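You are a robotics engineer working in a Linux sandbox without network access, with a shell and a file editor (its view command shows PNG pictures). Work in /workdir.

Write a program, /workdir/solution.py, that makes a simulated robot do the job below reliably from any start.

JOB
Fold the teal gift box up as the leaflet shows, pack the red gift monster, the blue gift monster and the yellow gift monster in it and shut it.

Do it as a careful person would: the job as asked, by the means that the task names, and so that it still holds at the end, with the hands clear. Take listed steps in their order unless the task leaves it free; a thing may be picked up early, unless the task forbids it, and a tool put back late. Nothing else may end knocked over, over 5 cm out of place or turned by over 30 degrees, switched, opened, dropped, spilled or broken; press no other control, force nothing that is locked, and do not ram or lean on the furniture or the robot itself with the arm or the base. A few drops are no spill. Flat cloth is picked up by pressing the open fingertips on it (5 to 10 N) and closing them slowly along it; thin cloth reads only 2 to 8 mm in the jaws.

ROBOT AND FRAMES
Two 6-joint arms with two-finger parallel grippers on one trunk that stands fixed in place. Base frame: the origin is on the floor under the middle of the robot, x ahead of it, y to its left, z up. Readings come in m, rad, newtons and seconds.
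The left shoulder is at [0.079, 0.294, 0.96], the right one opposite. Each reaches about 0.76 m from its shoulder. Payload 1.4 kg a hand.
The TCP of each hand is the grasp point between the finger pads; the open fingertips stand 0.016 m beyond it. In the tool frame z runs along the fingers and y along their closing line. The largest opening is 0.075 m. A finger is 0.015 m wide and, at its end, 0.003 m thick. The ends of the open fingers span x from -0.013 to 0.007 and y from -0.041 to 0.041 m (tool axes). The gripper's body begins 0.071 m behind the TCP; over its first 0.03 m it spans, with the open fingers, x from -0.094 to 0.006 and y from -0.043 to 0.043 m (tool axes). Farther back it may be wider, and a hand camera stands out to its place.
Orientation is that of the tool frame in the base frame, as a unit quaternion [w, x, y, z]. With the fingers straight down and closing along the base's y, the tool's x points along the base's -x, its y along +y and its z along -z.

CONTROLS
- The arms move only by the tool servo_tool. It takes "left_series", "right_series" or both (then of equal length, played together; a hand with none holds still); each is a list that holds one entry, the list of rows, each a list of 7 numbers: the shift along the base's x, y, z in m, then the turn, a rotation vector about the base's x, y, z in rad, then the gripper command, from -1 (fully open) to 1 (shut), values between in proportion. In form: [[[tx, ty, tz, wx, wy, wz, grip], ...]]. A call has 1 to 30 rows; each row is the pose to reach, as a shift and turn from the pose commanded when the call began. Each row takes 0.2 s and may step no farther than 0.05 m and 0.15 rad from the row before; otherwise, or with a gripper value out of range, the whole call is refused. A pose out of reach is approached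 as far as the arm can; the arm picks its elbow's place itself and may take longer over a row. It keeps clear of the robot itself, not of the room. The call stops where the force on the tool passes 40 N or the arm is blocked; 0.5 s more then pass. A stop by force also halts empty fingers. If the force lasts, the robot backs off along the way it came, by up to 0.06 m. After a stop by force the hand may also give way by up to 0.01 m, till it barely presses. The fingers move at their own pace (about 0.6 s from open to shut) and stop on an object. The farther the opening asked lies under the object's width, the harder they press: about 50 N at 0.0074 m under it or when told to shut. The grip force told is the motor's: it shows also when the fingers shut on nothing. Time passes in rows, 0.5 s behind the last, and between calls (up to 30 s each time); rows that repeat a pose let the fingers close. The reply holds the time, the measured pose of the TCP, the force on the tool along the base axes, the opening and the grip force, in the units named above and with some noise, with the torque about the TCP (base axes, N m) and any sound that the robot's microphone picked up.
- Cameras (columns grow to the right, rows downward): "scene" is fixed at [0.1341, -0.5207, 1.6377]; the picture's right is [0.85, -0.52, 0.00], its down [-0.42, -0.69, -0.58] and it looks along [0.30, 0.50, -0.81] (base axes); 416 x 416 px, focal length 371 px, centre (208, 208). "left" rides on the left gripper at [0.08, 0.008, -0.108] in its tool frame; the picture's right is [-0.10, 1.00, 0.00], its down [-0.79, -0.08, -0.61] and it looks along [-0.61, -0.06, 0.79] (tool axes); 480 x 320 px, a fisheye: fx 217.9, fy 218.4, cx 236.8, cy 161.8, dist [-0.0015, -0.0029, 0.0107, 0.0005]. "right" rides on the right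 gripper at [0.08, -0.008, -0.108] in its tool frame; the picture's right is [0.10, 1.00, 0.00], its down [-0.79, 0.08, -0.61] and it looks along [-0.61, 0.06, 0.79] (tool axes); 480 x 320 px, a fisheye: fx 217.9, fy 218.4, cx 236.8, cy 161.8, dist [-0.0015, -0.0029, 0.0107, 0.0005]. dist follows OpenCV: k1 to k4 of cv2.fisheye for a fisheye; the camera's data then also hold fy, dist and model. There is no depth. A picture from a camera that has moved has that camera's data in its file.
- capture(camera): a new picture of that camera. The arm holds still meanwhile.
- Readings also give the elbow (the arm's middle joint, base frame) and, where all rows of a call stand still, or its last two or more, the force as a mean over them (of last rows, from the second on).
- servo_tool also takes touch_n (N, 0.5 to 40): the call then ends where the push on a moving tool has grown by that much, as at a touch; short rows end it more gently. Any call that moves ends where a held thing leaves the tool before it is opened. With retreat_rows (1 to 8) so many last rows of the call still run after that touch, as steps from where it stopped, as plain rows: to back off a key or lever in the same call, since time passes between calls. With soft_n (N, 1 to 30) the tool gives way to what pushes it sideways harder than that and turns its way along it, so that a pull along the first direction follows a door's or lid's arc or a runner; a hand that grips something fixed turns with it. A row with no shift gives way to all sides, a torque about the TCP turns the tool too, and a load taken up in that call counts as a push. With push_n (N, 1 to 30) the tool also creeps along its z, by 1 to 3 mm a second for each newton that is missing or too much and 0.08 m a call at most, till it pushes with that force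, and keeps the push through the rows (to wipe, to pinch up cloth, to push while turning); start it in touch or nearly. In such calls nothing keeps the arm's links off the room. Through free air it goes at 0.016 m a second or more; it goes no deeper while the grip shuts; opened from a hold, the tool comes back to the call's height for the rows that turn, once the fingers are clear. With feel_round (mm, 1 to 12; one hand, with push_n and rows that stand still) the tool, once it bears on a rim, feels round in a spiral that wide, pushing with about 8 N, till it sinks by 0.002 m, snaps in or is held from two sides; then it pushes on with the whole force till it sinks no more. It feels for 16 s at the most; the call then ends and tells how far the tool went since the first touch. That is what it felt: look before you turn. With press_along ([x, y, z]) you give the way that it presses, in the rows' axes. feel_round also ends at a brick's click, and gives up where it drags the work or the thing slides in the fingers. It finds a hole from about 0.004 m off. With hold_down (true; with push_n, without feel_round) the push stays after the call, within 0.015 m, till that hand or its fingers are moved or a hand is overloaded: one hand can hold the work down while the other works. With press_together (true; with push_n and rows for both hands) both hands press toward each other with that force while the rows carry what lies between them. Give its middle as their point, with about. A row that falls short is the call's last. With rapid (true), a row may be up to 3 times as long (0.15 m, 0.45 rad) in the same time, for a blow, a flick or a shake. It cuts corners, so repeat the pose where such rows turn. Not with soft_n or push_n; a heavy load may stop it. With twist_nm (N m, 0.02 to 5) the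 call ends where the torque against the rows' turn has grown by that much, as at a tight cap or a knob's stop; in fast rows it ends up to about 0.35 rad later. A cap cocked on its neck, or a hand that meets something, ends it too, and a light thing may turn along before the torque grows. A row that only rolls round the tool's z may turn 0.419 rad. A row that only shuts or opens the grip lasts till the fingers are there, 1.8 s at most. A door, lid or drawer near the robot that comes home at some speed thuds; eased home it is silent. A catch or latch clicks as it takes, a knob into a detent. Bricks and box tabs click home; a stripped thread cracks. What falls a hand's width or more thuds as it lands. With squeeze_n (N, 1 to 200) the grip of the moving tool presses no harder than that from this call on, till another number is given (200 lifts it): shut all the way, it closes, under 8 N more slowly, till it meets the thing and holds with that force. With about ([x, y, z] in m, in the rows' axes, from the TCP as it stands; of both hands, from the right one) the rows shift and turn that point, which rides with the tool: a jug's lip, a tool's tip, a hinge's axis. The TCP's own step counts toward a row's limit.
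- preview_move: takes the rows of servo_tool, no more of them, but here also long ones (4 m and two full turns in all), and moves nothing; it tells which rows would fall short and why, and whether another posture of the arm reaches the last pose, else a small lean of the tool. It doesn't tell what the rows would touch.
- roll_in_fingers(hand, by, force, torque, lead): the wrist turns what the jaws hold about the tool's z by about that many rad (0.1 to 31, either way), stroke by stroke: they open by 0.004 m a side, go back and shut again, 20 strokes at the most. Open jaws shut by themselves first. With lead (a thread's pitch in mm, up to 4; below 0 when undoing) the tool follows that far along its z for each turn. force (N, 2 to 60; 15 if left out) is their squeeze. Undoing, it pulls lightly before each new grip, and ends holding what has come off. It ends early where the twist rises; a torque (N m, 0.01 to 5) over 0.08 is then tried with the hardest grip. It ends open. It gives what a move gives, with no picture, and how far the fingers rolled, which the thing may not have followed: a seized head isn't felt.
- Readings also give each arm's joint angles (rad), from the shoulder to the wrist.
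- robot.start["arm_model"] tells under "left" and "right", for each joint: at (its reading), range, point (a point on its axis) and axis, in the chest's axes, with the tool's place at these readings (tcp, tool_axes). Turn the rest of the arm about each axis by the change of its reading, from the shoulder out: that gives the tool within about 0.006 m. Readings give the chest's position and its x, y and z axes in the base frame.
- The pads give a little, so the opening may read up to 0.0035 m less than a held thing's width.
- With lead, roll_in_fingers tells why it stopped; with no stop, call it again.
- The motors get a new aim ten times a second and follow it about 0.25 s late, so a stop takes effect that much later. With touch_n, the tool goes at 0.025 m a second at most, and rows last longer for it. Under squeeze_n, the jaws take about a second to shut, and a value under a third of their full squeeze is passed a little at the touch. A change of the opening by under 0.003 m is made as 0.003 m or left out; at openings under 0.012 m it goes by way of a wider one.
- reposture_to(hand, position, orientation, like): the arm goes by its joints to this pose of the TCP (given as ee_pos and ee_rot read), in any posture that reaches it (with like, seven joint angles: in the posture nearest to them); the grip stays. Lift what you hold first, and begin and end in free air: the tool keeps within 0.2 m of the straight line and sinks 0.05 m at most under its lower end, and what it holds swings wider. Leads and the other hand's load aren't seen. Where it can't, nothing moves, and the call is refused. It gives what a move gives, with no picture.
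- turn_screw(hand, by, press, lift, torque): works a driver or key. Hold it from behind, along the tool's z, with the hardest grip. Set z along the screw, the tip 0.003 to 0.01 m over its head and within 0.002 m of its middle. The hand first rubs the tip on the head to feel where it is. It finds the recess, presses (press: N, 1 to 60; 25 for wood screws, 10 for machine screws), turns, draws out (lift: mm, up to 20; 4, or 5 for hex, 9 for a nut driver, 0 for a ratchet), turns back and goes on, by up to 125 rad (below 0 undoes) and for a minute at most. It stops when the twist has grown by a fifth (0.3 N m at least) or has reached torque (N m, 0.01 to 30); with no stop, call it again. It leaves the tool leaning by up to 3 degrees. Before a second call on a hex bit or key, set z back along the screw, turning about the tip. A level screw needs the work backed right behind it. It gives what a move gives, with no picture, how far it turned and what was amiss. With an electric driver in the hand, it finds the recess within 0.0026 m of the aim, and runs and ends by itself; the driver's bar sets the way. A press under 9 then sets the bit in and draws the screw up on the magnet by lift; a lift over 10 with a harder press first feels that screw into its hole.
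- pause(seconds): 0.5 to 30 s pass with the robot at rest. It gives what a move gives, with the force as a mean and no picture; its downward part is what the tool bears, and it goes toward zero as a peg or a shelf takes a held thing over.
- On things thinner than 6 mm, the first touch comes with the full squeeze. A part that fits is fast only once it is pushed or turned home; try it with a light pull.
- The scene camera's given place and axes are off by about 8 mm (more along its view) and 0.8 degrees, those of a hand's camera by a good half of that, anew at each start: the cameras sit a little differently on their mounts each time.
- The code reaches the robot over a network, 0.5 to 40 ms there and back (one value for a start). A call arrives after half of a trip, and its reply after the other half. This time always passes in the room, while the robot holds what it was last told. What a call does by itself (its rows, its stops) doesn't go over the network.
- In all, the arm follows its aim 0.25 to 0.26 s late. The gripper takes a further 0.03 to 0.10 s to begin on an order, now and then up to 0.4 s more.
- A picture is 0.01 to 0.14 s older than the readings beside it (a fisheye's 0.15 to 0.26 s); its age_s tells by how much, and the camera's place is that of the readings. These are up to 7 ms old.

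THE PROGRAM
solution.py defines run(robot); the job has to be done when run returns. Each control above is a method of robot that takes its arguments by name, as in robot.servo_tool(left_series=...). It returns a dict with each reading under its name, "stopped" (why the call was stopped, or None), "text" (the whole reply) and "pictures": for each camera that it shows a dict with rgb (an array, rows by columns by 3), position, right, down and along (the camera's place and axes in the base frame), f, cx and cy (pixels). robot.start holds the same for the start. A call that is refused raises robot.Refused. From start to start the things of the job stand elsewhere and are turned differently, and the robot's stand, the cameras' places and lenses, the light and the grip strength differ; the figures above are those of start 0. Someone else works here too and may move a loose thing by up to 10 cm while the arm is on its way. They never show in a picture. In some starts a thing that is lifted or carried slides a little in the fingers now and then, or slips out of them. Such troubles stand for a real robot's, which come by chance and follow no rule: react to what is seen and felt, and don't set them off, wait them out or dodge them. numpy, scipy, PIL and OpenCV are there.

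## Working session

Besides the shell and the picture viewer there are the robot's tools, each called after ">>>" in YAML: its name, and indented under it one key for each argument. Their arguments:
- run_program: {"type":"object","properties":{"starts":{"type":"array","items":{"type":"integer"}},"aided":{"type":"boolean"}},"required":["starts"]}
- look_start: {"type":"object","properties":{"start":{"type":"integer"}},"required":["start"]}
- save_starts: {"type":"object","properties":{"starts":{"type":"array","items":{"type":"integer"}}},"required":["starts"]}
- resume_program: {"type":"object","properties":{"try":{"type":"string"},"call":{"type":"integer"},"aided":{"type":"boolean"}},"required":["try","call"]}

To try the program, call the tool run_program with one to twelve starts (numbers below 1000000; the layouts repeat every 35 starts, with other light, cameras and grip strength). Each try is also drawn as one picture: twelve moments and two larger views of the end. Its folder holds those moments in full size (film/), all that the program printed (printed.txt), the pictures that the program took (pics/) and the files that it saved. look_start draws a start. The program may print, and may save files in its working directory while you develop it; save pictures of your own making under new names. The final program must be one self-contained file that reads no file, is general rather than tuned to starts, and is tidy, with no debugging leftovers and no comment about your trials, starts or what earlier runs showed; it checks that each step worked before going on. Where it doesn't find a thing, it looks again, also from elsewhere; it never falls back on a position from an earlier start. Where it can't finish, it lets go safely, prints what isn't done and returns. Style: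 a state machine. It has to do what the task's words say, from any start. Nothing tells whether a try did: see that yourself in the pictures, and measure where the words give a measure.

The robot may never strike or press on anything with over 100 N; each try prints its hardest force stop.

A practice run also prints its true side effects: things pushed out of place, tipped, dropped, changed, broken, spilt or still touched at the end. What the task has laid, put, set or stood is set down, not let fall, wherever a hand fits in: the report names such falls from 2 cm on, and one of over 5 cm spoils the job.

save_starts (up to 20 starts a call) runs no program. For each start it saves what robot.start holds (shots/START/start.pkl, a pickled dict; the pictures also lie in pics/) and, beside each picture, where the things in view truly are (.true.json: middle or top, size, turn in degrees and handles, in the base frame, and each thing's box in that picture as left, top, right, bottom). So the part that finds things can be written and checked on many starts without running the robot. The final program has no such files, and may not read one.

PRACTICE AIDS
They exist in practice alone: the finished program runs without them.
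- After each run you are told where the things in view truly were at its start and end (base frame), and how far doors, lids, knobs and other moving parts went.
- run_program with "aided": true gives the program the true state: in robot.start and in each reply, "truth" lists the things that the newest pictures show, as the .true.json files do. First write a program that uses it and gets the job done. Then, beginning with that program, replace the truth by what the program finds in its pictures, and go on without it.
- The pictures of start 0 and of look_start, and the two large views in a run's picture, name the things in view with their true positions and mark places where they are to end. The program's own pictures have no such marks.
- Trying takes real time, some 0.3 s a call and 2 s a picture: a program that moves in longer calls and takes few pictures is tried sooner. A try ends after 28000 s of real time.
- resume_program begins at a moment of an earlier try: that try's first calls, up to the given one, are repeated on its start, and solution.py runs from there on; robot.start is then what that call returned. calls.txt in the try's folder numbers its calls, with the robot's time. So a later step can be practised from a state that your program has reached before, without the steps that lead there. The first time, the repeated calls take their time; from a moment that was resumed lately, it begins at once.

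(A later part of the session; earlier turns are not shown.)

```bash
cd /workdir; sed -n 431,860p src/g_job.py
```

```text
        s, end, side, ear = arm.side, -1 if which == "front" else 1, hand + " side", f"{hand} {which} ear"
        tilt, pitch = {(-1, -1): (10, 8), (-1, 1): (15, 8 + 8 * self.lean), (1, -1): (12 + 14 * self.lean, 8), (1, 1): (22 + 6 * self.lean, 33 + 10 * self.lean)}[s, end]
        start, flank, spot = self.box.angles[side], -26 if end < 0 else 7, self.beside(arm)

        def at(angle, lean, gap, off=0, high=0, force=0, near=0, **k):
            B, F = self.box.frame, self.box.bent({side: lean}).panel(ear, angle)
            t = np.interp(angle, (25, 65, 140, 175), (38, 35, 35, 38) if end < 0 else (39, 32, 34, 38))
            gap = min(gap, t * sin(max(90, angle)) + np.interp(angle, (135, 155, 175), (32, 10, 0)))
            off = off + (end < 0) * np.interp(angle, (0, 30, 75, 120), (0, 9, 9, 0))
            p = F((s * (89 + 46), end * (71 + t), -8 * max(0, cos(angle))))
            push = force * 44 / t * F.R[:, 2] @ B.R * (angle < 100, 1, 0) - (0, 0, (pitch > 30 and 40 < angle < 140) * 0.4)
            for slant in np.arange(min(pitch, angle / 7.5) if end < 0 else pitch, -20, -2):
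                way = Way(B, B.local(p) + (s * off, -end * near, high), aim(-s * tilt, slant), gap, s, push, (flank, 0, -4), **k)
                room = way.tool()([(7, -s * gap / 2, 16), (-10, -s * gap / 2, 16)])[:, 2].min() - TABLE - high - 10
                way.at[2] -= np.clip(room, 0, np.interp(angle, (60, 105), (6 if end < 0 else 10, 0)))
                if not meets_trunk(way.tool(), 8):
                    break
            return way
        out = max(0, 14 - 58 * sin(np.clip(self.box.angles[ear], -90, 15 * (end < 0))))
        B = self.ready({other: self.hover(*spot), arm: at(0, start, 30, out, 50, near=18)})
        self.expect({ear: 92})
        self.move({other: self.hold(*spot), arm: at(0, start, 30, out, near=18, step=20, stay=1)})
        self.settle(arm, within=7)
        self.rep("beside", arm)
        lean = 75 if end < 0 else 83
        self.move({arm: [at(0, start, 30, min(out, 20), force=0.4, near=11, step=12), at(0, 89, 30, force=0.9, near=5, step=12), at(15, 89, 30, force=1.3),
                         at(30, 87, 35, force=1.4), at(45, 85, 42, force=1.4), at(60, lean + 4, 56, force=1.4)]})
        self.rep("begun", arm)
        sweep = [at(a, lean, 70, force=1 + a / 140) for a in (75, 90, 105, 120, 135)]
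        self.move({arm: sweep})
        self.rep("swept", arm)
        self.insist(arm, sweep[-1], -end * B.R[:, 1], 3)
        shut = at(175, 88 - tilt, 2, rows=2)
        self.move({arm: [at(143, lean, 45, force=2.1), at(150, lean, 30, force=2.2), at(163, 88 - tilt, 15, force=2.4), shut]}, hold=2)
        self.rep("pinched", arm)
        if not self.robot or 4 < arm.opening < 9 and abs(arm.error() @ B.R[:, 1]) < 11:
            self.tucked |= {(hand, which)}
        else:
            self.expect({ear: 30})

        def outside(x, gap, high=0, **k):
            return Way(B, (s * x, B.local(shut.at)[1], 48 + high), B.R.T @ shut.R, gap, -s, point=(flank, 0, -4), **k)
        self.move({arm: [outside(93, 20), outside(91, OPEN, rows=4, stay=1), outside(100, OPEN, 10), outside(105, OPEN, 50)]})
        self.move({other: self.let_go(other)})

    # ------------------------------------------------------------ front wall

    def take_wall(self, arm, grip):
        """Grips a standing wall from above; gives the box's frame."""
        B = self.ready({arm: grip(self.box.frame, 65, gap=36)})
        self.move({arm: [grip(B, step=15), grip(B, gap=0, stay=2)]})
        self.rep("taken", arm)
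        self.gripped(arm)
        return B

    def tip_forward(self):
        """Tips the box over its front crease, so that the front wall stays up a little."""
        L = self.left

        def grip(F, high=0, angle=0, **k):
            way = Way(F.turned(rot(x=angle), np.array([0, -74, 0])), (-55, 71, 22 + high), aim(0, 0, -90), **k)
            way.push = np.array([0, 0, -min(3.0, angle / 5)])
            return way
        self.move({self.right: self.park(self.right)})
        B = self.take_wall(L, grip)
        self.expect({"front wall": 20})
        self.move({L: [grip(B, 0, a, turn=5) for a in np.linspace(0, 54, 11)[1:]]}, laden=True)
        self.rep("tipped", L)
        self.move({L: [grip(B, 0, a) for a in np.linspace(54, 0, 8)[1:]] + [grip(B, gap=36, stay=2), grip(B, 70)]})

    def on_front(self, wall, top=0, fold=0, y=-176):
        """The place on the inner wall, in the box's axes, where the left hand works."""
        return self.box.frame.local(self.box.bent({"front wall": wall, "wall top": top, "inner wall": fold}).panel("inner wall")((-25, y, 0)))

    def roll_wall(self, holder):
        """Stands the front wall up, first with one finger and then with the other, which goes on to roll its top inward."""
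        L, R = self.arms
        start, bent_top, bent_fold = (max(0, self.box.angles[name]) for name in ("front wall", "wall top", "inner wall"))

        def lift(wall, force, gap=OPEN, off=(0, 0, 0), step=12, **k):
            at = self.on_front(wall, 2 * force, 2 * force) + (0, 0, -np.interp(wall, (20, 30), (14, 20))) + off
            return Way(self.box.frame, at, aim(15, 0, -90), gap, -1, (0, force, 0), step=step, **k)

        def over(wall, top, fold, gap, push=(0, 0), off=(0, 0, 0), step=10, **k):
            more = np.maximum(0, np.array([bent_top + min(2 * top, 22) - top, bent_fold + min(2 * fold, 12) - fold])) * (start > 35)
            wall, (top, fold) = max(wall, start), more + (top, fold)
            total = wall + top + fold
            edge = self.on_front(wall, top, fold) + (0, -5, -11)
            face = self.on_front(wall, top, fold, -166) + (0, np.interp(total, (150, 210), (-2.5, 0)), 0)
            at = edge + (face - edge) * np.clip((total - 85) / 30, 0, 1) + off
            return Way(self.box.frame, at, aim(15, 0, -90), gap, 1, rot(x=-more.sum() / 4) @ (0, *push), step=step, **k)
        if start > 35:
            self.ready({R: self.hover(*holder), L: over(40, 0, 0, 0, off=(0, -14, 50), step=40)})
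            self.move({R: self.hold(*holder), L: over(40, 0, 0, 0, off=(0, -14, -3), step=15)})
        else:
            self.ready({R: self.hover(*holder), L: lift(start, 0, off=(0, -7, 80), step=40)})
            self.move({R: self.hold(*holder), L: lift(start, 0, off=(0, -7, 0), step=15)})
            self.settle(L, within=7)
            self.rep("ready", L, R)
            self.move({L: [lift(start, 0.5, off=(0, 2, 0), stay=1), lift(30, 1), lift(40, 1.1), lift(50, 1.3), lift(60, 1.5), lift(72, 1.7, 60),
                           lift(85, 2, 45), lift(90, 3, 45, stay=1)]})
            self.rep("first", L)
            self.move({L: [lift(70, 1.2, 40), lift(55, 0.5, 40), lift(42, 0, 40, (0, -10, 0)), lift(42, 0, 40, (0, -10, 40), stay=1),
                           over(40, 0, 0, 0, off=(0, -10, 30), stay=1), over(40, 0, 0, 0, off=(0, -10, -3), step=15)]})
        self.rep("second", L)
        self.move({L: [over(41, 0, 0, 0, (0.6, 0), (0, 2, -3), stay=1), over(50, 2, 1, 0, (0.9, 0), (0, 1, -2)), over(60, 3, 2, 0, (1.2, 0)),
                       over(76, 4, 4, 15, (1.7, 0)), over(90, 8, 7, 40, (3.2, -1))]})
        self.rep("upright", L)
        self.move({L: [over(91, 18, 13, 55, (5, -3)), over(91, 36, 12, 70, (4, -3.6)), over(91, 55, 11, 75, (2.8, -4))]})
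        self.rep("up", L)
        self.move({L: [over(90, 75, 10, 75, (1.5, -4.5)), over(89, 88, 14, 75, (0.5, -6.3))]})
        self.rep("level", L)
        self.move({L: [over(85, 90, 32, 75, (-0.8, -7.2)), over(78, 90, 52, 65, (-1.5, -6.3)), over(82, 90, 60, 45, (-1, -5), rows=2)]})
        self.rep("over", L)
        if L.error()[2] < -16 or L.error() @ self.box.frame.R[:, 1] > 13:
            raise Halt("the front wall does not roll over the ears")

    def prop_wall(self, holder):
        """Stands up a front wall that is rolled already with one finger, and brings the other down on its inner wall."""
        L, R = self.arms
        start = self.box.angles["front wall"]

        def prop(wall, force=0, gap=OPEN, pitch=30, off=(0, 0, 0), down=0, **k):
            at = self.box.frame.local(self.box.panel("front wall", wall)((-25, -112, 0))) + off
            return Way(self.box.frame, at, aim(15, pitch, -90), gap, -1, (0, force, -down), **k)
        self.ready({R: self.hover(*holder), L: prop(start, off=(0, -22, 70))})
        self.move({R: self.hold(*holder), L: prop(start, off=(0, -22, 0), step=15)})
        self.rep("ready", L, R)
        self.move({L: [prop(start, off=(0, -8, 0), step=10), prop(70, 2, step=8), prop(90, 5, step=6, stay=1), prop(90, 5, 44, rows=3)]})
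        self.rep("propped", L)
        self.move({L: [prop(90, 4, 42, 0, (0, 0, -4), 3, turn=5), prop(90, 2, 42, 0, (0, 0, -18), 5, rows=3)]})
        self.rep("over", L)

    def front_wall(self):
        """The left hand rolls the front wall over the ears and pinches it; the right hand presses its tabs home."""
        L, R = self.arms
        rolled = self.box.angles["wall top"] + self.box.angles["inner wall"] > 80
        self.expect({"front wall": 90, "wall top": 82, "inner wall": 97})
        holder = (12, 46 if rolled else 36), aim(-38, 15 + 12 * self.lean, 40)
        (self.prop_wall if rolled else self.roll_wall)(holder)

        def pinch(gap, z=5, down=0, y=-70.5, **k):
            return Way(self.box.frame, (-27, y, z), aim(19, 0, -90), gap, push=(0, 0, -down), **k)

        for down in 3, 5, 8:
            self.move({L: [pinch(30, 5, down, -63, rows=3, stay=1), pinch(12, 5, 1, rows=2), pinch(0, rows=2)]}, hold=3)
            self.rep(f"pinched {down}", L)
            if L.opening < 9.3:
                break
        presser = aim(-41, 2)
        self.move({R: [self.let_go(R)[0], self.hover((60, 35), holder[1]), Way(self.box.frame, (85, 10, 80), presser), Way(self.box.frame, (75, -67, 75), presser)]})
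        self.press_tabs(R, (65, -67), presser, {L: pinch(11.5, rows=2)})
        self.move({L: [pinch(40, stay=2), pinch(40, 80)], R: self.let_go(R)})

    def press_tabs(self, arm, at, R, meanwhile):
        """Presses on the inner edge of the front wall's top, and a little to either side of it, till both tabs click."""
        def tip(aside, z, down=0, **k):
            return Way(self.box.frame, (at[0], at[1] + aside, z), R, 0, push=(0, down / 20, -down), **k)
        for aside in 0, 5, -5:
            self.move({arm: tip(aside, 64, step=8, stay=1)})
            self.settle(arm, within=2.5, tries=3)
            self.rep("above", arm)
            self.move({arm: tip(aside, 53, 7, step=6, rows=2)}, hold=1)
            for down in 9, 15:
                self.move({arm: tip(aside, 53, down, rows=2)} | meanwhile, hold=2)
                self.rep(f"press {down}", arm, *meanwhile)
                self.latched = self.clicks > 1 or not self.robot
                if self.latched:
                    break
            self.move({arm: [tip(aside, 53, 3, rows=3), tip(aside, 53, rows=2)]})
            if self.latched:
                break

    def seat(self):
        """Presses home a front wall that is folded but has not clicked."""
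        L = self.left
        self.move({self.right: self.park(self.right)})
        self.ready({L: Way(self.box.frame, (-20, -66, 100), aim(15), 0)})
        self.expect({"front wall": 90, "wall top": 82, "inner wall": 97})
        self.press_tabs(L, (-20, -66), aim(15), {})
        self.move({L: self.let_go(L)})

    # ------------------------------------------------------------ wings, back wall and flap

    def raise_wing(self, hand):
        """The other hand tips the box, so that this one can take the wing by its edge and bend it up."""
        arm, other = self.hands(hand)
        s, name, tip, first, top = arm.side, hand + " lid wing", 14, 30, 92
        slant, B = 23 + 9 * s + 14 * self.lean, self.box.frame

        def grip(F, high=0, **k):
            return Way(F, (-s * 89.5, 15, 26 + high), aim(0, (10 + 20 * self.lean) * (s < 0)), **k)

        def tipped(angle):
            return B.turned(rot(x=angle), np.array([0, -74, 0]))

        def edge(tip, angle, r=22, **k):
            return Way(crease(tipped(tip), name, s), swung(s, angle, r), aim(-s * (90 - angle), slant), **k)

        def under(out, low, **k):
            return Way(crease(tipped(tip), name, s), (s * out, 0, -low), aim(-s * (90 - first), slant), OPEN, -s, **k)
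        self.move({arm: edge(tip, 55, 150, gap=60)})
        B = self.take_wall(other, grip)
        self.expect({name: rest(top)})
        self.move({other: grip(tipped(tip), step=10, stay=1)}, laden=True)
        self.rep("tipped", other)
        self.move({arm: [under(75, 26, stay=1), under(22, 32, step=15, stay=1), edge(tip, first, gap=0, finger=-s, rows=5, stay=2)]})
        self.rep("edge", arm)
        self.gripped(arm)
        path = [(tip * max(0, 1 - (a - first) / 48), a) for a in np.linspace(first, top, 8)[1:]]
        self.move({arm: [edge(*p, turn=12) for p in path], other: [grip(tipped(p[0])) for p in path]})
        self.rep("up", arm, other)
        free = 71
        self.move({arm: [edge(0, a) for a in np.linspace(top, free + 5, 4)[1:]] + [edge(0, free, gap=60, rows=3, stay=1), edge(0, free, 80)]})
        self.move({other: [grip(B, gap=36, stay=2), grip(B, 60)]})

    def press_wing(self, hand):
        arm, other = self.hands(hand)
        s, name, r = arm.side, hand + " lid wing", 33
        start, spot = self.box.angles[name], ((-s * 25 + 40 * self.lean * (s < 0), 195), aim(s * (26 - 4 * s + 12 * self.lean * (s < 0)), 12 - 4 * s + 16 * self.lean))

        def at(angle, r=r, off=0, force=0, **k):
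            push = force * np.array([-s * sin(angle), 0, cos(angle)]) - (0, 0, force / 4)
            return Way(crease(self.box.frame, name, s), swung(s, angle, r, off), aim(-s * np.interp(angle, (60, 120), (48, 38)), 15 + 5 * s + 15 * self.lean), 30, -s, push, **k)
        self.ready({other: self.hover(*spot), arm: at(start, 80, 10)})
        self.expect({name: 94})
        self.move({other: self.hold(*spot, 8), arm: at(start, r + 5, 6, step=15)})
        self.rep("ready", arm)
        self.move({arm: [at(a, force=min(4.5 + (a - 60) / 50, 0.14 * (a - start))) for a in np.linspace(start, 135, 10)]})
        self.rep("135", arm)
        self.move({arm: [at(150, force=6.5), at(165, force=7.5), at(174, force=10, rows=3)]}, hold=1)
        self.rep("top", arm)
        self.move({arm: [at(a, force=max(0, a - 100) / 14) for a in np.linspace(165, 90, 7)] + [at(80, 90, 10)]})
        self.move({other: self.let_go(other)})

    def back_wall(self):
        """The left hand rolls the box over onto its back wall."""
        L, R = self.arms

        def grip(F, high=0, angle=0, **k):
            way = Way(F.turned(rot(x=-angle), np.array([0, 74, 0])), (0, -70, 24 + high), aim(0, 38, 0, -90), **k)
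            way.push = np.array([0, 0, -min(2.5, angle / 10)])
            return way
        self.move({R: self.park(R)})
        B = self.take_wall(L, grip)
        self.expect({"back wall": 30})
        self.move({L: [grip(B, 0, a) for a in np.linspace(0, 90, 15)[1:]]}, hold=1, laden=True)
        self.rep("rolled", L)
        self.move({L: [grip(B, 0, a) for a in np.linspace(90, 0, 13)[1:]] + [grip(B, gap=40, stay=2), grip(B, 110)]})

    def lid_flap(self):
        """The left hand takes the flap from the side and bends it in, holding the lid back meanwhile."""
        L, top = self.left, 120
        wall, lid, start = (self.box.angles[name] for name in ("back wall", "lid", "lid flap"))

        def edge(angle, back=0, r=22, along=-10, **k):
            hinge = crease(self.box.bent({"back wall": wall + back * (25 - wall), "lid": lid - back * lid}).panel("lid"), "lid flap", -1)
            return Way(hinge, np.add(swung(-1, angle, r), (0, along, 0)), aim(90 - angle, 35), turn=12, **k)

        def aloft(*at):
            return Way(self.box.frame, np.add(at, (-40, 0, 50)) if lid > 15 else at, aim(40, 30, 0, -90), OPEN)
        self.ready({L: [aloft(-85, 150, 220), edge(start + 10, 0, 30, -120)]})
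        self.expect({"lid flap": rest(top), "lid": lid, "back wall": wall})
        self.move({L: edge(start + 8, step=20, stay=1)})
        self.rep("around", L)
        self.move({L: edge(start + 5, gap=0, rows=4, stay=2)})
        self.rep("edge", L)
        self.gripped(L)
        self.move({L: [edge(start + 5 + (top - start - 5) * k, k) for k in np.linspace(0, 1, 15)[1:]]}, hold=1)
        self.rep("flap in", L)
        free, back = rest(top) + 11, 0.4 * (lid > 15)
        self.move({L: [edge(top + (free - top) * k, 1 - (1 - back) * k) for k in np.linspace(0, 1, 6)[1:]]
                   + [edge(free, back, gap=60, rows=3, stay=1), edge(free, back, 70, -30), aloft(-100, 240, 210)]})

    # ------------------------------------------------------------ packing and shutting

    def find(self, colour):
        """Looks for a monster: where it was last seen, then on the tray and round it."""
        R, tray = self.right, np.r_[self.table.tray[:2], TABLE]
        targets = [self.monsters.pop(colour, tray), tray, self.box.frame.p, *(tray + (x, y, 0) for y in (100, -80, 300) for x in (-110, 110))]
        for target, view in product(targets, ((0, 8, 0, 230), (-20, 20, 50, 230))):
            with suppress(Halt):
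                self.move({R: self.gaze(R, target, *view)}, hold=3)
                self.spot_monsters(self.capture(R))
            if colour in self.monsters:
                return self.monsters[colour]
        raise Halt(f"the {colour} monster is not to be seen")

    def pack(self, colour):
        """The right hand carries a monster into the box, which the left hand's camera watches."""
        L, R = self.arms
        others = np.array([at for name, at in self.monsters.items() if name != colour] + [(0, 0, 0)])
        spot = max(SPOTS, key=lambda spot: min(44, norm((self.box.frame(spot) - others)[:, :2]).min()))

        def take(high, yaw, lean, **k):
            return Way(WORLD, at + (0, 0, 3 + high), aim(0, lean, 0, yaw), point=(-3, 0, 6), margin=-100, **k)

        def put(high, lean, **k):
            return Way(self.box.frame, spot + (0, 0, 21 + high), aim(0, max(lean, 15), 0, -12), point=(-3, 0, 6), **k)

        def ways(arm, yaw, lean):
            return [take(75, yaw, lean, gap=OPEN, slack=2), take(0, yaw, lean, slack=2), take(80, yaw, lean), put(80, lean), put(0, lean, slack=2)]

        def bother(yaw, lean):
            """How near the open fingers would be to other things, and how far the hand would turn and lean."""
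            fingers = on_table(*at[:2], yaw)([(44, 0, 0), (-44, 0, 0), (44, 30, 0), (-44, 30, 0)])[:, None]
            room = min(norm((fingers - self.box.rim())[..., :2]).min(), norm((fingers - others)[..., :2]).min() - 24)
            askew = abs(wrap(4 * (yaw - self.table.tray[2]))) / 3 + 20 * abs(cos(yaw - self.table.tray[2]))
            return 10 * max(0, 12 - room) + abs(wrap(yaw - radial + 90)) + askew + abs(lean - 27) + 300 * meets_trunk(take(0, yaw, lean, gap=OPEN).tool(), 12)

        def holding():
            return 8 < R.opening < 52
        self.move({L: self.gaze(L, self.box.frame((0, 40, 20)), 45, 10, far=250)})
        if not self.robot:
            self.packed = self.packed | {colour}
            return self.move({R: [put(80, 25), put(0, 25, slack=2), put(80, 25)]})
        at = self.find(colour)
        if colour in self.packed:
            return None
        radial = np.degrees(np.arctan2(*(at[:2] - R.shoulder)[::-1]))
        grips = sorted(product(self.table.tray[2] + np.arange(0, 360, 22.5), (25, 35, 15, 45, 5, -10, -25)), key=lambda grip: bother(*grip))
        _, yaw, lean = self.first_able(ways, ((R, *grip) for grip in grips[3 * max(0, self.tries["pack", colour] - 2):]))
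        self.expect()
        self.move({R: take(75, yaw, lean, gap=OPEN)}, hold=3)
        del self.monsters[colour]
        self.spot_monsters(self.capture(R))
        if colour not in self.monsters or norm(self.monsters[colour] - at) > 20:
            raise Halt(f"the {colour} monster is not where it was")
        at = self.monsters.pop(colour)
        self.move({R: take(30, yaw, lean, stay=1)})
        self.settle(R)
        self.move({R: [take(0, yaw, lean, step=10), take(0, yaw, lean, gap=0, stay=6)]}, squeeze_n=LIGHT_SQUEEZE)
        self.rep(f"taken {yaw - self.table.tray[2]:.0f} {lean}", R)
        try:
            self.move({R: [take(80, yaw, lean, step=25), put(80, lean)] * holding()}, hold=2)
            self.rep("carried", R)
            if not holding():
                raise Halt(f"the {colour} monster is not in the hand")
            if not self.locate(self.capture(L)):
                raise Halt("the box cannot be made out")
            self.move({R: [put(80, lean), put(42, lean, step=20, stay=1)]})
            self.settle(R)
        except Halt:
            if holding():
                R.relax()
                self.move({R: [take(80, yaw, lean, escape=True), take(0, yaw, lean, step=12, stay=1, escape=True)]})
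            raise
        self.move({R: [put(0, lean, step=10, stay=1)]})
        self.rep("put", R)
        self.move({R: put(0, lean, gap=56, stay=4)})
        self.rep("open", R)
        self.move({R: put(90, lean, step=25)}, squeeze_n=FULL_SQUEEZE)

    def on_lid(self, wall, lid, d=122, off=0, force=0, drag=0, **k):
        """The left fingertips on the outside of the lid, d from its crease."""
        B, F = self.box.frame, self.box.bent({"back wall": wall, "lid": lid}).panel("lid")
        R = aim(np.interp(wall + lid, (40, 90, 160), (82, 60, 35)), np.interp(wall + lid, (40, 120), (38, 20)), 0, -90)
        return Way(B, B.local(F((0, 123 + d, -off))), R, 0, push=B.R.T @ F.R @ (0, -drag, force), **k)

    def astride(self, lid, d, gap, force, ahead=0, **k):
        """The left hand's front fingertip on the lid, d from its crease, and the other behind the back wall."""
        B, F = self.box.frame, self.box.bent({"back wall": 90, "lid": lid}).panel("lid")
        tilt = np.interp(lid, (0, 35, 50, 60, 70, 80, 90), (60, 43, 43, 42, 38, 33, 25))
        R = aim(tilt, np.interp(lid, (0, 30), (27, 20)), 0, -90)
        return Way(B, B.local(F((0, 123 + d, 0))), R, gap, -1, B.R.T @ F.R @ (0, 0, force) - (0, ahead, 0), **k)

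    def lower_lid(self):
        """The left hand stands the back wall up and leans the lid over the box, which the right hand holds down."""
        L, R = self.arms
        wall, lid = self.box.angles["back wall"], max(0, self.box.angles["lid"])
        share = np.interp(lid, (5, 20), (1, 0.2))    # a lid that is creased already is pushed near its crease

        def weigh(back=0, high=0, force=0, **k):
            return Way(self.box.frame, (82, -20 - back, 51 + high), aim(-66, 5, 0, -90), 0, push=(-force / 7, 0, -force), **k)

        def behind(high):
            first = self.on_lid(wall, lid, 118, 20)
            return Way(WORLD, first.at + self.box.frame.R @ (-30, 36, high), first.R, 0, stay=2 * (not high))
        self.ready({L: behind(np.interp(wall + lid, (30, 90), (110, 30))), R: weigh(0, 60)})
        self.expect({"back wall": 88, "lid": 95, "lid flap": 85})
        self.move({L: [behind(0), self.on_lid(wall, lid, 118, 20, step=20), self.on_lid(wall, lid, 118 * share, 20, step=20)],
                   R: [weigh(0, 20, stay=1), weigh(step=8), weigh(force=11, rows=3)]})
        self.rep("ready", L, R)
        path = [(wall + (90 - wall) * k, lid, share * np.interp(k, (0, 0.4, 1), (118, 100, 56)), 0.9 * k + 1.3 * k * k) for k in np.linspace(0, 1, 9)]
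        self.move({L: [self.on_lid(*at, force=f * (2 - share), drag=0.8 * f * share) for *at, f in path]})
        self.rep("upright", L, R)
        self.move({L: [self.astride(lid + 5 + max(0, 30 - lid) * k, 54 * (share + (1 - share) * k), 70 * k, 3.5 * share, 3.5 * (1 - share)) for k in np.linspace(0.15, 1, 7)]})
        self.rep("leaning", L, R)
        self.move({L: self.astride(max(47, lid + 5), 54, 70, 3.2, rows=2)})
        self.rep("low", L, R)
        self.move({R: [weigh(rows=3), weigh(15, 6, step=10), weigh(100, 15)]})
        self.rep("free", L, R)

    def shut(self):
        """The right hand bends the lid's flap in behind the front wall, and the left hand presses the lid down."""
        L, R = self.arms
        start = self.box.angles["lid flap"]
        self.lower_lid()
        B = self.box.frame

        def steer(flap, force=0, lid=62, off=0, high=0, **k):
            edge = B.local(self.box.bent({"back wall": 90, "lid": lid}).panel("lid flap", flap)((0, 301, 0)))
            return Way(B, edge + (5, -off, high), aim(-np.interp(flap, (70, 118), (10, 26)), 15, 0, -90), 0, push=(0, force, 0), point=(0, 5, 3), **k)

        def press(lid, force, ahead=0, **k):
            return self.astride(lid, 54, 70, force, ahead, **k)
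        self.move({R: steer(start, off=35, stay=1), L: press(59, 3, rows=3)})
        self.rep("before", L, R)
        bend = [steer(start + (118 - start) * k, 6.5 * k, 62 + 3 * k) for k in np.linspace(0, 1, 7)]
        self.move({R: [steer(start, off=10, step=13)] + bend, L: [press(59, 3, rows=3)] + [press(59 + 3 * k, 3, 4.5 * k) for k in np.linspace(0, 1, 7)]}, hold=1)
        self.rep("bent", L, R)
        self.insist(R, bend[-1], B.R[:, 1], -5)
        self.move({R: steer(118, 5.5, 66, rows=3), L: press(72, 10, 3, rows=3)})
        self.rep("near", L, R)
        self.move({R: steer(118, 4, 65, off=4, high=2, rows=3), L: press(80, 15, 2, rows=3)}, hold=1)
        self.rep("in", L, R)
        self.move({R: [steer(118, 2, 65, off=14, high=14, rows=3), steer(118, 0, 65, off=55, high=30, rows=3)], L: [press(84, 14, 1, rows=3), press(88, 10, rows=3)]})
        self.rep("off", L, R)
        self.move({L: press(90, 12, rows=2)}, hold=1)
        self.rep("pressed", L)
        self.move({L: [press(90, 0, rows=3), Way(B, (0, 80, 150), aim(25, 20, 0, -90), OPEN)]})

    def press_lid(self):
        """Presses down a lid that is in but not home."""
        L = self.left
        self.move({self.right: self.park(self.right)})
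        self.ready({L: self.astride(50, 54, 70, 0)})
        self.expect({"back wall": 88, "lid": 95})
        self.move({L: [self.astride(75, 54, 70, 2, step=8), self.astride(92, 54, 70, 14, rows=3, stay=2), self.astride(92, 54, 70, 0, rows=3),
                       Way(self.box.frame, (0, 80, 150), aim(25, 20, 0, -90), OPEN)]})
```

```bash
cd /workdir; cat src/h_run.py src/z_dev.py; cat s.sh st.sh ed.py; ls; ls runs 2>/dev/null | tail
```

```text
def run(robot):
    job, state = Job(robot), ("survey",)
    while state[0] not in ("done", "give_up"):
        state = job.advance(state)
    if state[0] == "give_up":
        job.give_up()


# ---------------------------------------------------------------- development harness
import glob, os, pickle, sys, traceback
np.set_printoptions(precision=3, suppress=True, linewidth=220)
AB = {n: ''.join(w[0] for w in n.split()).upper() if ' ' in n else n.upper() for n in CREASES}


class Tap:
    """Counts and logs calls, and keeps the truth."""
    def __init__(s, robot):
        s.robot = robot; s.Refused = robot.Refused; s.start = robot.start; s.n = 0; s.truth = {}; s.log = []; s.looks = []; s.job = None; s.tag = ''
        s.last = robot.start; s.note(robot.start)
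    def note(s, r):
        for t in r.get('truth') or []:
            n = t['name'].replace('teal gift box', '').strip()
            if n == 'gift monster': n += str(sum(k.startswith(n) and v['n'] == s.n for k, v in s.truth.items()))
            s.truth[n] = dict(t, n=s.n)
    def __getattr__(s, name):
        if name.startswith('__'): raise AttributeError(name)
        def call(**k):
            r = getattr(s.robot, name)(**k); s.n += 1; s.note(r)
            if 'left_ee_pos' in r: s.last = r
            odd = {x: r[x] for x in r if not x.startswith(('left_', 'right_', 'chest', 'left joints', 'right joints')) and x not in ('stopped', 'text', 'time', 'pictures', 'truth', 'taken', 'stops so far')}
            if r['stopped'] or odd: print('   ODD', s.n, str(r['stopped'] or odd)[:150])
            arms = {a.name: dict(goal=a.goal.copy(), sent=a.sent_q.copy(), offset=a.offset.copy(), reach=a.reach.copy(), push=a.push.copy(), sense=a.sense.copy()) for a in s.job.arms} if s.job else {}
            s.log.append(dict(n=s.n, call=name, tag=s.tag, r={x: v for x, v in s.last.items() if x not in ('pictures', 'truth', 'arm_model')}, pics=r.get('pictures'), truth=dict(s.truth), arms=arms))
            return r
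        return call
    def box(s):
        t = s.truth['']
        return Box(t['centre'][0] * 1000, t['centre'][1] * 1000, t['yaw'], {n: s.truth[n]['now'] for n in CREASES if n in s.truth})
    def state(s):
        if '' not in s.truth: return ''
        b = s.truth['']
        return f"box {np.round(np.array(b['centre'])*1000).astype(int)} {b['yaw']:.0f} t{b['tilt']}{'' if b['n']==s.n else '?'} " + ' '.join(f"{AB[n]}={s.truth[n]['now']:.0f}{'' if s.truth[n]['n']==s.n else '?'}" for n in CREASES if n in s.truth and abs(s.truth[n]['now']) > 1.6)


def rep(job, tag, *arms, F=None):
    t = job.robot; F = F or job.box.frame; out = []
    for a in arms:
        f = a.force(a.sent_q - a.q - a.sense * a.friction(a.q))
        r = lambda v: ' '.join(f'{x:.0f}' for x in v)
        out.append(f"{a.name[0].upper()} tip({r(F.local(a.pose()((0,0,16))))}) err({r(-a.error() @ F.R)}) F({r(f @ F.R)}) g{a.opening:.1f}")
    print(f'{t.n:3d} {tag}:', ' '.join(out), '|', t.state())


def note(job, tag, box, pictures):
    t = job.robot
    t.looks.append(dict(n=t.n, tag=tag, box=(box.place, box.angles), before=(job.box.place, job.box.angles), hoped=(job.hoped.place, job.hoped.angles), loose=set(job.loose),
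                        cams=[(p.eye.name, p.camera.R, p.camera.p) for p in pictures]))
    if tag == 'calibrated':
        for e in job.eyes: print('   ', np.round(e.error * np.repeat([1e3, 1, 1e3], [6, 3, 3]), 1))
        print('    chi', [[round(p.chi) for p in ps] for b, ps in job.sightings])
    if '' not in t.truth: return print(f'{t.n:3d} {tag.upper()}', box.place, round(getattr(box, 'right', 0)), round(getattr(box, 'wrong', 0)), ' '.join(f'{AB[n]}={a:.0f}' for n, a in box.angles.items() if abs(a) > 3))
    T = t.box()
    bad = ' '.join(f"{AB[n]}:{box.angles[n]:.0f}/{T.angles[n]:.0f}" for n in CREASES if n in t.truth and t.truth[n]['n'] > t.n - 3 and abs(box.angles[n] - T.angles[n]) > 4)
    print(f'{t.n:3d} {tag.upper()}', np.round(wrap(box.place - T.place), 1), round(getattr(box, 'right', 0)), round(getattr(box, 'wrong', 0)), bad, '|', t.state() if tag == 'look' else '')


def note_monsters(job):
    t = job.robot
    if job.box.angles['lid flap'] < 30: return
    M = [np.array(v['centre']) * 1000 for k, v in t.truth.items() if k.startswith('gift monster') and v['n'] > t.n - 2]
    print(f'{t.n:3d} MON', *[f'{c[0]}{job.box.frame.local(p)[:2].round().astype(int).tolist()}' for c, p in job.monsters.items()], sorted(job.packed), '|', *[t.box().frame.local(m).round().astype(int).tolist() for m in M])


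def run(robot):
    import time
    sys.stdout = open('out.txt', 'w', buffering=1); t0 = time.time()
    tap = Tap(robot); st = int(os.getcwd().split('start')[-1].split('_')[0])
    if robot.start.get('time', 0) > 0:
        best = None
        for f in sorted(glob.glob(f'/workdir/runs/*start{st}/ck_*.pkl')):
            d = abs(float(f.split('_')[-1][:-4]) - robot.start['time'])
            if best is None or d <= best[0] + 1e-6: best = d, f
        print('resume', best)
        job, state, tap.n, truth = load_obj(best[1]); tap.truth = truth | tap.truth; job.robot = tap
        state = NEXT or state
    else:
        job, state = Job(tap), ("survey",)
    tap.job = job; job.st = st; tries = {}
    if isinstance(job.stage, np.ndarray): job.stage = stage_of(job.todo())
    try:
        while state[0] not in ('done', 'give_up') and state[0] not in STOP:
            key = tap.tag = ' '.join(str(x) for x in state); tries[key] = tries.get(key, 0) + 1
            if state[0] != 'inspect':
                print(f'== {key} after call {tap.n} t={tap.last.get("time")}')
                if tries[key] > TRIES + 8 * (state[0] in ('push', 'drag')): break
            state = job.advance(state)
            if job.tries['inspect',] > 1: break
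            if not job.sightings or KEEP:
                job.robot = None; save_obj((job, state, tap.n, tap.truth), f'ck_{tap.n}_{tap.last["time"]:.2f}.pkl'); job.robot = tap
        print(f'== END {state} after call {tap.n} t={tap.last.get("time")} real={time.time() - t0:.0f} cpu={time.process_time():.0f}', tap.state())
    except Exception:
        print(traceback.format_exc()[-700:]); print(tap.n, tap.state())
    finally:
        pickle.dump(tap.log, open('log.pkl', 'wb')); pickle.dump(tap.looks, open('looks.pkl', 'wb'))


TRIES, KEEP, STOP, NEXT = 3, False, (), None


class _P(pickle.Pickler):
    def persistent_id(s, o): return o.__name__ if isinstance(o, type) and globals().get(o.__name__) is o and o.__name__ != 'Rotation' else None
class _U(pickle.Unpickler):
    def persistent_load(s, n): return globals()[n]
def save_obj(o, f):
    with open(f, 'wb') as h: _P(h).dump(o)
def load_obj(f): return _U(open(f, 'rb')).load()
#!/bin/sh
# summary of a run: the chain of states, with halts
for d in /workdir/runs/$1*; do echo "#### $(basename $d)"; grep -E "^==|HALT|ODD|Error" $d/out.txt | grep -vE "ODD [0-9]+ stopped|HALT.*cut short \((left|right) hand out" | sed -E "s/the move was cut short \(stopped in //; s/the force on the tool passed its limit at/F/; s/\(the readings.*//; s/hand out of reach, approached as far as the arm can': .row [0-9]+//; s/\{'heard': 'click, click'\}/cc/; s/ \(hand on some.*//" | awk '/^== END/{print "\n" $0;next} /^==/{sub(/^== /,""); sub(/ after call /,"@"); sub(/ t=.*/,""); gsub(/ left/,"L"); gsub(/ right/,"R"); gsub(/ front/,"f"); gsub(/ back/,"b"); printf "%s ",$0; next} {sub(/^ +/,""); sub(/^(HALT|ODD) /,""); printf "[%s] ", substr($0,1,80)}' | sed 's/turn_ear/tE/g; s/fold_ear/fE/g; s/press_side/pS/g; s/raise_wing/rW/g; s/press_wing/pW/g; s/survey@0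 //; s/raise_sides/sides/g; s/tip_forward/tip/g; s/front_wall/FW/g; s/back_wall/BW/g; s/lid_flap/LF/g; s/pack //g; s/ real=.*box/ box/' | cut -c1-${2:-1500}; done
#!/bin/sh
# st.sh run_start 'state regex' 'angles to keep' : the lines of these states
awk "/^== /{n=0} /^== ($2)/{n=1} n==1" runs/$1/out.txt | grep -vE "^[0-9 ]+(READY|MON)" | python3 -c "
import sys,re
keep='$3'.split()
for l in sys.stdin:
    l=l.rstrip(); l=re.sub(r' ([A-Z]+)[=:]\S+',lambda m:m[0] if m[1] in keep else '',l); l=l.replace(' t0','').replace('after call ','@'); print(l[:${4:-170}])"
def sub(f,a,b,n=1):
    f='/workdir/src/'+f+'.py'; s=open(f).read(); assert s.count(a)>=1,(f,a); assert n!=1 or s.count(a)==1,(f,a,s.count(a)); open(f,'w').write(s.replace(a,b))
def cut(f,a,b,new):
    """Replace from the start of a up to (not including) b."""
    f='/workdir/src/'+f+'.py'; s=open(f).read(); assert s.count(a)==1,(a,s.count(a)); i=s.index(a); j=s.index(b,i+1) if b else len(s); open(f,'w').write(s[:i]+new+s[j:])
build.sh
dev.py
dry.py
ed.py
lg.py
o.sh
old
pics
runs
s.sh
sheet.py
shots
solution.py
src
st.sh
start0
tmp
view.py
087_start46
088_start53
089_start45
089_start48
089_start50
089_start51
089_start52
089_start54
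089_start55
089_start56
```

```bash
cd /workdir; ./s.sh 089 1500; ./st.sh 089_start48 "pack" "" 200 | sed -E 's/box \[[^]]*\] //' | head -50; grep -n "MON" runs/089_start48/out.txt | cut -c1-200
```

```text
#### 089_start45
push@19 study@28 sides@43 pSL@66 pSR@82 tELf@97 fELf@107 fELb@119 tERf@131 fERf@141 fERb@153 tip@166 FW@175 [193 cc] drag@198 rWL@207 pWL@219 [222 the box is not as it was] pWL@228 [231 the box is not as it was] drag@237 pWL@246 [249 the box is not as it was] [253 row 9 (left hand): the arm was blocked; the commanded pose is now the measur] drag@260 pWL@269 
== END ('pW', 'left') after call 269 t=412.7 box [329 129 742] -89 t0 FW=90 WT=83 IW=96 LS=92 LFE=90 LBE=92 LLW=45 RS=92 RFE=90 RBE=91
#### 089_start48
push@19 study@28 sides@43 pSL@66 pSR@80 tELf@96 fELf@106 fELb@118 tERf@130 fERf@140 fERb@152 tip@164 FW@173 [191 cc] drag@196 rWL@205 pWL@217 rWR@228 pWR@240 drag@251 BW@261 LF@270 red@279 [290 the red monster is not in the hand] blue@298 [308 the right hand cannot reach [ 583. -219.  847.]] blue@314 yellow@334 shut@354 
== END ('done',) after call 372 t=605.3 box [420  48 741] -4 t0 FW=89 WT=86 IW=94 BW=88 LID=95 LF=84 LS=90 LFE=90 LBE=89? LLW=95 RS=92 RFE=90? RBE=90 RLW=94
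#### 089_start50
push@19 push@28 study@37 sides@49 [55 row 8 (left hand): the arm was blocked] sides@63 [69 row 8 (left hand): the arm was blocked] push@77 push@86 sides@95 [114 row 11 (left hand): the arm was blocked (arm near the other arm); the comman] pSL@122 pSR@138 tELf@152 fELf@162 fELb@178 tERf@190 fERf@200 fERb@213 drag@226 tip@235 FW@244 [260 cc] drag@265 rWL@274 pWL@286 [289 the box is not as it was] pWL@295 drag@306 pWL@316 [319 the box is not as it was] [323 row 9 (left hand): the arm was blocked; the commanded pose is now the measur] drag@330 pWL@340 
== END ('pW', 'left') after call 340 t=558.2 box [347 102 742] -84 t0 FW=90 WT=84 IW=95 LS=92 LFE=90 LBE=88 LLW=44 RS=91 RFE=90 RBE=91
#### 089_start51
push@19 push@28 push@37 study@46 sides@58 [77 {'left  (row 11: the arm would meet the other arm; short by 0.003 m and 0.035] [79 {'right  (row 1: the arm would meet the other arm; short by 0.02 m and 0.017 ] [80 {'right  (row 1: the arm would meet the other arm; short by 0.029 m and 0.017] pSL@85 pSR@100 tELf@114 [118 the left hand is empty] tELf@124 fELf@134 fELb@146 tERf@159 fERf@169 fERb@182 tip@195 FW@204 [220 cc] drag@225 rWL@234 pWL@246 rWR@258 pWR@270 drag@281 BW@291 LF@300 red@309 blue@330 yellow@351 shut@372 [375 the box is not as it was] shut@381 [384 the box is not as it was] shut@390 [393 the box is not as it was] shut@399 
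== END ('shut',) after call 399 t=629.6 box [437  56 741] -2 t0 FW=90 WT=83 IW=96 BW=28 LF=61 LS=89 LFE=90? LBE=85 LLW=95 RS=92? RFE=90? RBE=90 RLW=94
#### 089_start52
study@19 sides@31 pSL@54 pSR@69 tELf@83 fELf@93 fELb@105 tERf@119 fERf@129 fERb@142 tip@155 FW@164 [180 cc] drag@185 rWL@194 pWL@206 rWR@217 pWR@229 drag@240 BW@250 LF@259 red@268 blue@288 yellow@308 shut@328 
== END ('done',) after call 346 t=573.4 box [427  47 741] -2 t0 FW=89 WT=84 IW=95 BW=88 LID=95 LF=85 LS=90 LFE=90 LBE=89 LLW=95? RS=92? RFE=90 RBE=90 RLW=95?
#### 089_start54
push@19 push@28 study@37 sides@49 [68 {'right  (row 11: the arm would meet the other arm; short by 0.004 m and 0.07] pSL@76 pSR@92 tELf@107 fELf@117 fELb@130 tERf@144 fERf@154 fERb@167 drag@180 tip@189 FW@198 [216 cc] drag@221 rWL@231 pWL@243 drag@254 rWR@264 [271 row 14 (right hand): the arm was blocked; the commanded pose is now the meas] pWR@279 [284 row 12 (right hand): F 40 N ] pWR@292 drag@303 BW@313 LF@322 red@331 blue@350 yellow@370 shut@390 
== END ('done',) after call 408 t=676.8 box [414  61 741] -1 t0 FW=89 WT=87 IW=92 BW=88 LID=95 LF=85 LS=91 LFE=90 LBE=90 LLW=96? RS=92? RFE=90 RBE=90 RLW=94?
#### 089_start55
push@19 push@28 push@37 push@46 [51 row 5 (right hand): F 40 N ] study@59 sides@71 pSL@94 pSR@108 tELf@124 fELf@134 fELb@146 tERf@159 fERf@169 fERb@182 drag@195 tip@204 FW@213 [229 cc] drag@234 rWL@244 pWL@256 rWR@267 pWR@279 drag@290 BW@300 LF@309 red@318 blue@338 yellow@358 shut@378 
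== END ('done',) after call 396 t=633.1 box [395  52 741] -16 t0 FW=90 WT=84 IW=95 BW=88 LID=95 LF=85 LS=91 LFE=90 LBE=90 LLW=94 RS=91? RFE=90 RBE=90? RLW=94
#### 089_start56
[12 the left hand cannot look at [380. 300. 740.]] survey@15 [27 the left hand cannot look at [380. 300. 740.]] survey@30 [42 the left hand cannot look at [380. 300. 740.]] survey@45 
== END ('survey',) after call 45 t=42.5 box [341 238 741] 5 t0 
== pack red @279 t=456.8
288 taken 0 25: R tip(138 -215 8) err(-2 -0 -5) F(-0 -0 1) g31.8 | -1
   ODD 289 stopped in row 16 (right hand): the held thing left the tool; the commanded pose is now the measured one
290 carried: R tip(-43 34 86) err(-3 1 -5) F(0 -0 1) g0.0 | -1
   HALT 290 the red monster is not in the hand
298 LOOK [-2.2  2.6  0.9] 94472 0 | -1
== pack blue @298 t=485.3
307 taken 270 25: R tip(159 -282 13) err(1 -1 0) F(-1 0 3) g29.4 | -1
   HALT 308 the right hand cannot reach [ 583. -219.  847.]
314 LOOK [-2.4  2.7  0.9] 94698 0 | -1
== pack blue @314 t=511.3
323 taken 270 25: R tip(129 -291 10) err(-19 -5 -2) F(3 1 -2) g32.8 | -1
324 carried: R tip(35 32 84) err(-1 -2 -7) F(-1 -1 5) g29.8 | -1
325 LOOK [-2.8  4.5  1.2] 37156 8 | -1
329 put: R tip(29 32 12) err(-7 -1 2) F(1 1 -2) g29.8 | 0
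330 open: R tip(28 33 8) err(-8 -1 -3) F(1 1 -1) g55.8 | 0
334 LOOK [-2.5  3.6  0.4] 92386 0 | 0
== pack yellow @334 t=546.1
343 taken 0 25: R tip(174 -378 6) err(-2 -0 -7) F(-1 0 3) g34.2 | 0
344 carried: R tip(-42 -23 86) err(-2 -2 -4) F(-0 -0 2) g31.4 | 0
345 LOOK [-3.2  5.6  0.8] 37289 159 | 0
349 put: R tip(-45 -24 8) err(-5 -3 -3) F(1 1 -1) g31.4 | 0
350 open: R tip(-44 -20 8) err(-4 0 -2) F(0 -0 1) g56.3 | -2
354 LOOK [-2.2  3.3  0.7] 87283 0 | -2
165:279 MON r[141, -204] b[158, -283] y[177, -357] [] | [148, -209, 20] [169, -288, 19] [190, -365, 20]
167:282 MON b[159, -287] y[179, -362] r[136, -211] [] | [148, -209, 20] [169, -288, 19] [190, -365, 20]
168:284 MON b[158, -288] y[178, -363] r[139, -215] [] | [148, -209, 20] [169, -288, 19] [190, -365, 20]
174:298 MON b[156, -282] y[176, -357] r[-18, 54] ['red'] | [-17, 48, 19] [169, -288, 19] [190, -365, 20]
176:301 MON y[179, -364] r[-18, 54] b[159, -289] ['red'] | [-17, 48, 19] [169, -288, 19] [190, -365, 20]
177:303 MON y[179, -364] r[-18, 54] b[158, -280] ['red'] | [-17, 48, 19] [169, -288, 19] [190, -365, 20]
181:314 MON y[176, -356] r[-19, 55] b[146, -286] ['red'] | [-17, 48, 19] [158, -292, 19] [190, -365, 20]
183:317 MON y[177, -365] r[-20, 41] b[147, -293] ['red'] | [-17, 48, 19] [158, -292, 19] [190, -365, 20]
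184:319 MON y[179, -355] r[-20, 41] b[148, -284] ['red'] | [-17, 48, 19] [158, -292, 19] [190, -365, 20]
191:334 MON y[173, -362] r[-27, 55] b[24, 45] ['blue', 'red'] | [-27, 51, 20] [29, 47, 18] [184, -372, 20]
193:337 MON r[-27, 55] b[24, 45] y[174, -374] ['blue', 'red'] | [-27, 51, 20] [29, 47, 18] [184, -372, 20]
194:339 MON r[-27, 55] b[24, 45] y[175, -378] ['blue', 'red'] | [-27, 51, 20] [29, 47, 18] [184, -372, 20]
201:354 MON r[-26, 55] b[24, 46] y[-49, -21] ['blue', 'red', 'yellow'] | [-28, 51, 20] [28, 47, 18] [-41, -17, 19]
216:372 MON r[-21, 65] b[29, 57] y[-41, -12] ['blue', 'red', 'yellow'] | [-26, 46, 19] [29, 44, 18] [-42, -22, 19]
```

```bash
cd /workdir; ls runs/089_start48 | grep -v ck_ ; sed -n 286,292p runs/089_start48/calls.txt | cut -c1-300; cat runs/089_start48/printed.txt | tail -5 | cut -c1-300; grep -l "left the tool" runs/08*/out.txt | head -30; grep -h "left the tool" runs/08*/out.txt | cut -c1-120 | head -30
```

```text
calls.txt
film
film.png
log.pkl
looks.pkl
out.txt
pics
printed.txt
solution.py
286 464.9 s servo_tool
287 465.6 s servo_tool
288 471.6 s servo_tool
289 476.0 s servo_tool
290 476.8 s servo_tool
291 477.9 s servo_tool
292 479.1 s servo_tool
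runs/081_start7/out.txt
runs/082_start7/out.txt
runs/085_start18/out.txt
runs/086_start43/out.txt
runs/086_start46/out.txt
runs/086_start66/out.txt
runs/089_start48/out.txt
   ODD 194 stopped in row 4 (left hand): the held thing left the tool; the commanded pose is now the measured one
   ODD 195 stopped in row 3 (left hand): the held thing left the tool; the commanded pose is now the measured one
   ODD 166 stopped in row 7 (right hand): the held thing left the tool; the commanded pose is now the measured one
   ODD 176 stopped in row 7 (right hand): the held thing left the tool; the commanded pose is now the measured one
   ODD 314 stopped in row 8 (right hand): the held thing left the tool; the commanded pose is now the measured one
   ODD 336 stopped in row 9 (right hand): the held thing left the tool; the commanded pose is now the measured one
   ODD 358 stopped in row 6 (right hand): the held thing left the tool; the commanded pose is now the measured one
   ODD 360 stopped in row 1 (right hand): the held thing left the tool; the commanded pose is now the measured one
   ODD 361 stopped in row 2 (right hand): the held thing left the tool; the commanded pose is now the measured one
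   ODD 377 stopped in row 8 (right hand): the held thing left the tool; the commanded pose is now the measured one
   ODD 378 stopped in row 2 (right hand): the held thing left the tool; the commanded pose is now the measured one
   ODD 379 stopped in row 1 (right hand): the held thing left the tool; the commanded pose is now the measured one
   ODD 280 stopped in row 9 (right hand): the held thing left the tool; the commanded pose is now the measured one
   ODD 281 stopped in row 1 (right hand): the held thing left the tool; the commanded pose is now the measured one
   ODD 282 stopped in row 3 (right hand): the held thing left the tool; the commanded pose is now the measured one
   HALT 282 the move was cut short (stopped in row 3 (right hand): the held thing left the tool; the commanded pose is n
   ODD 299 stopped in row 7 (right hand): the held thing left the tool; the commanded pose is now the measured one
   ODD 317 stopped in row 8 (right hand): the held thing left the tool; the commanded pose is now the measured one
   ODD 309 stopped in row 7 (right hand): the held thing left the tool; the commanded pose is now the measured one
   ODD 289 stopped in row 16 (right hand): the held thing left the tool; the commanded pose is now the measured one
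```

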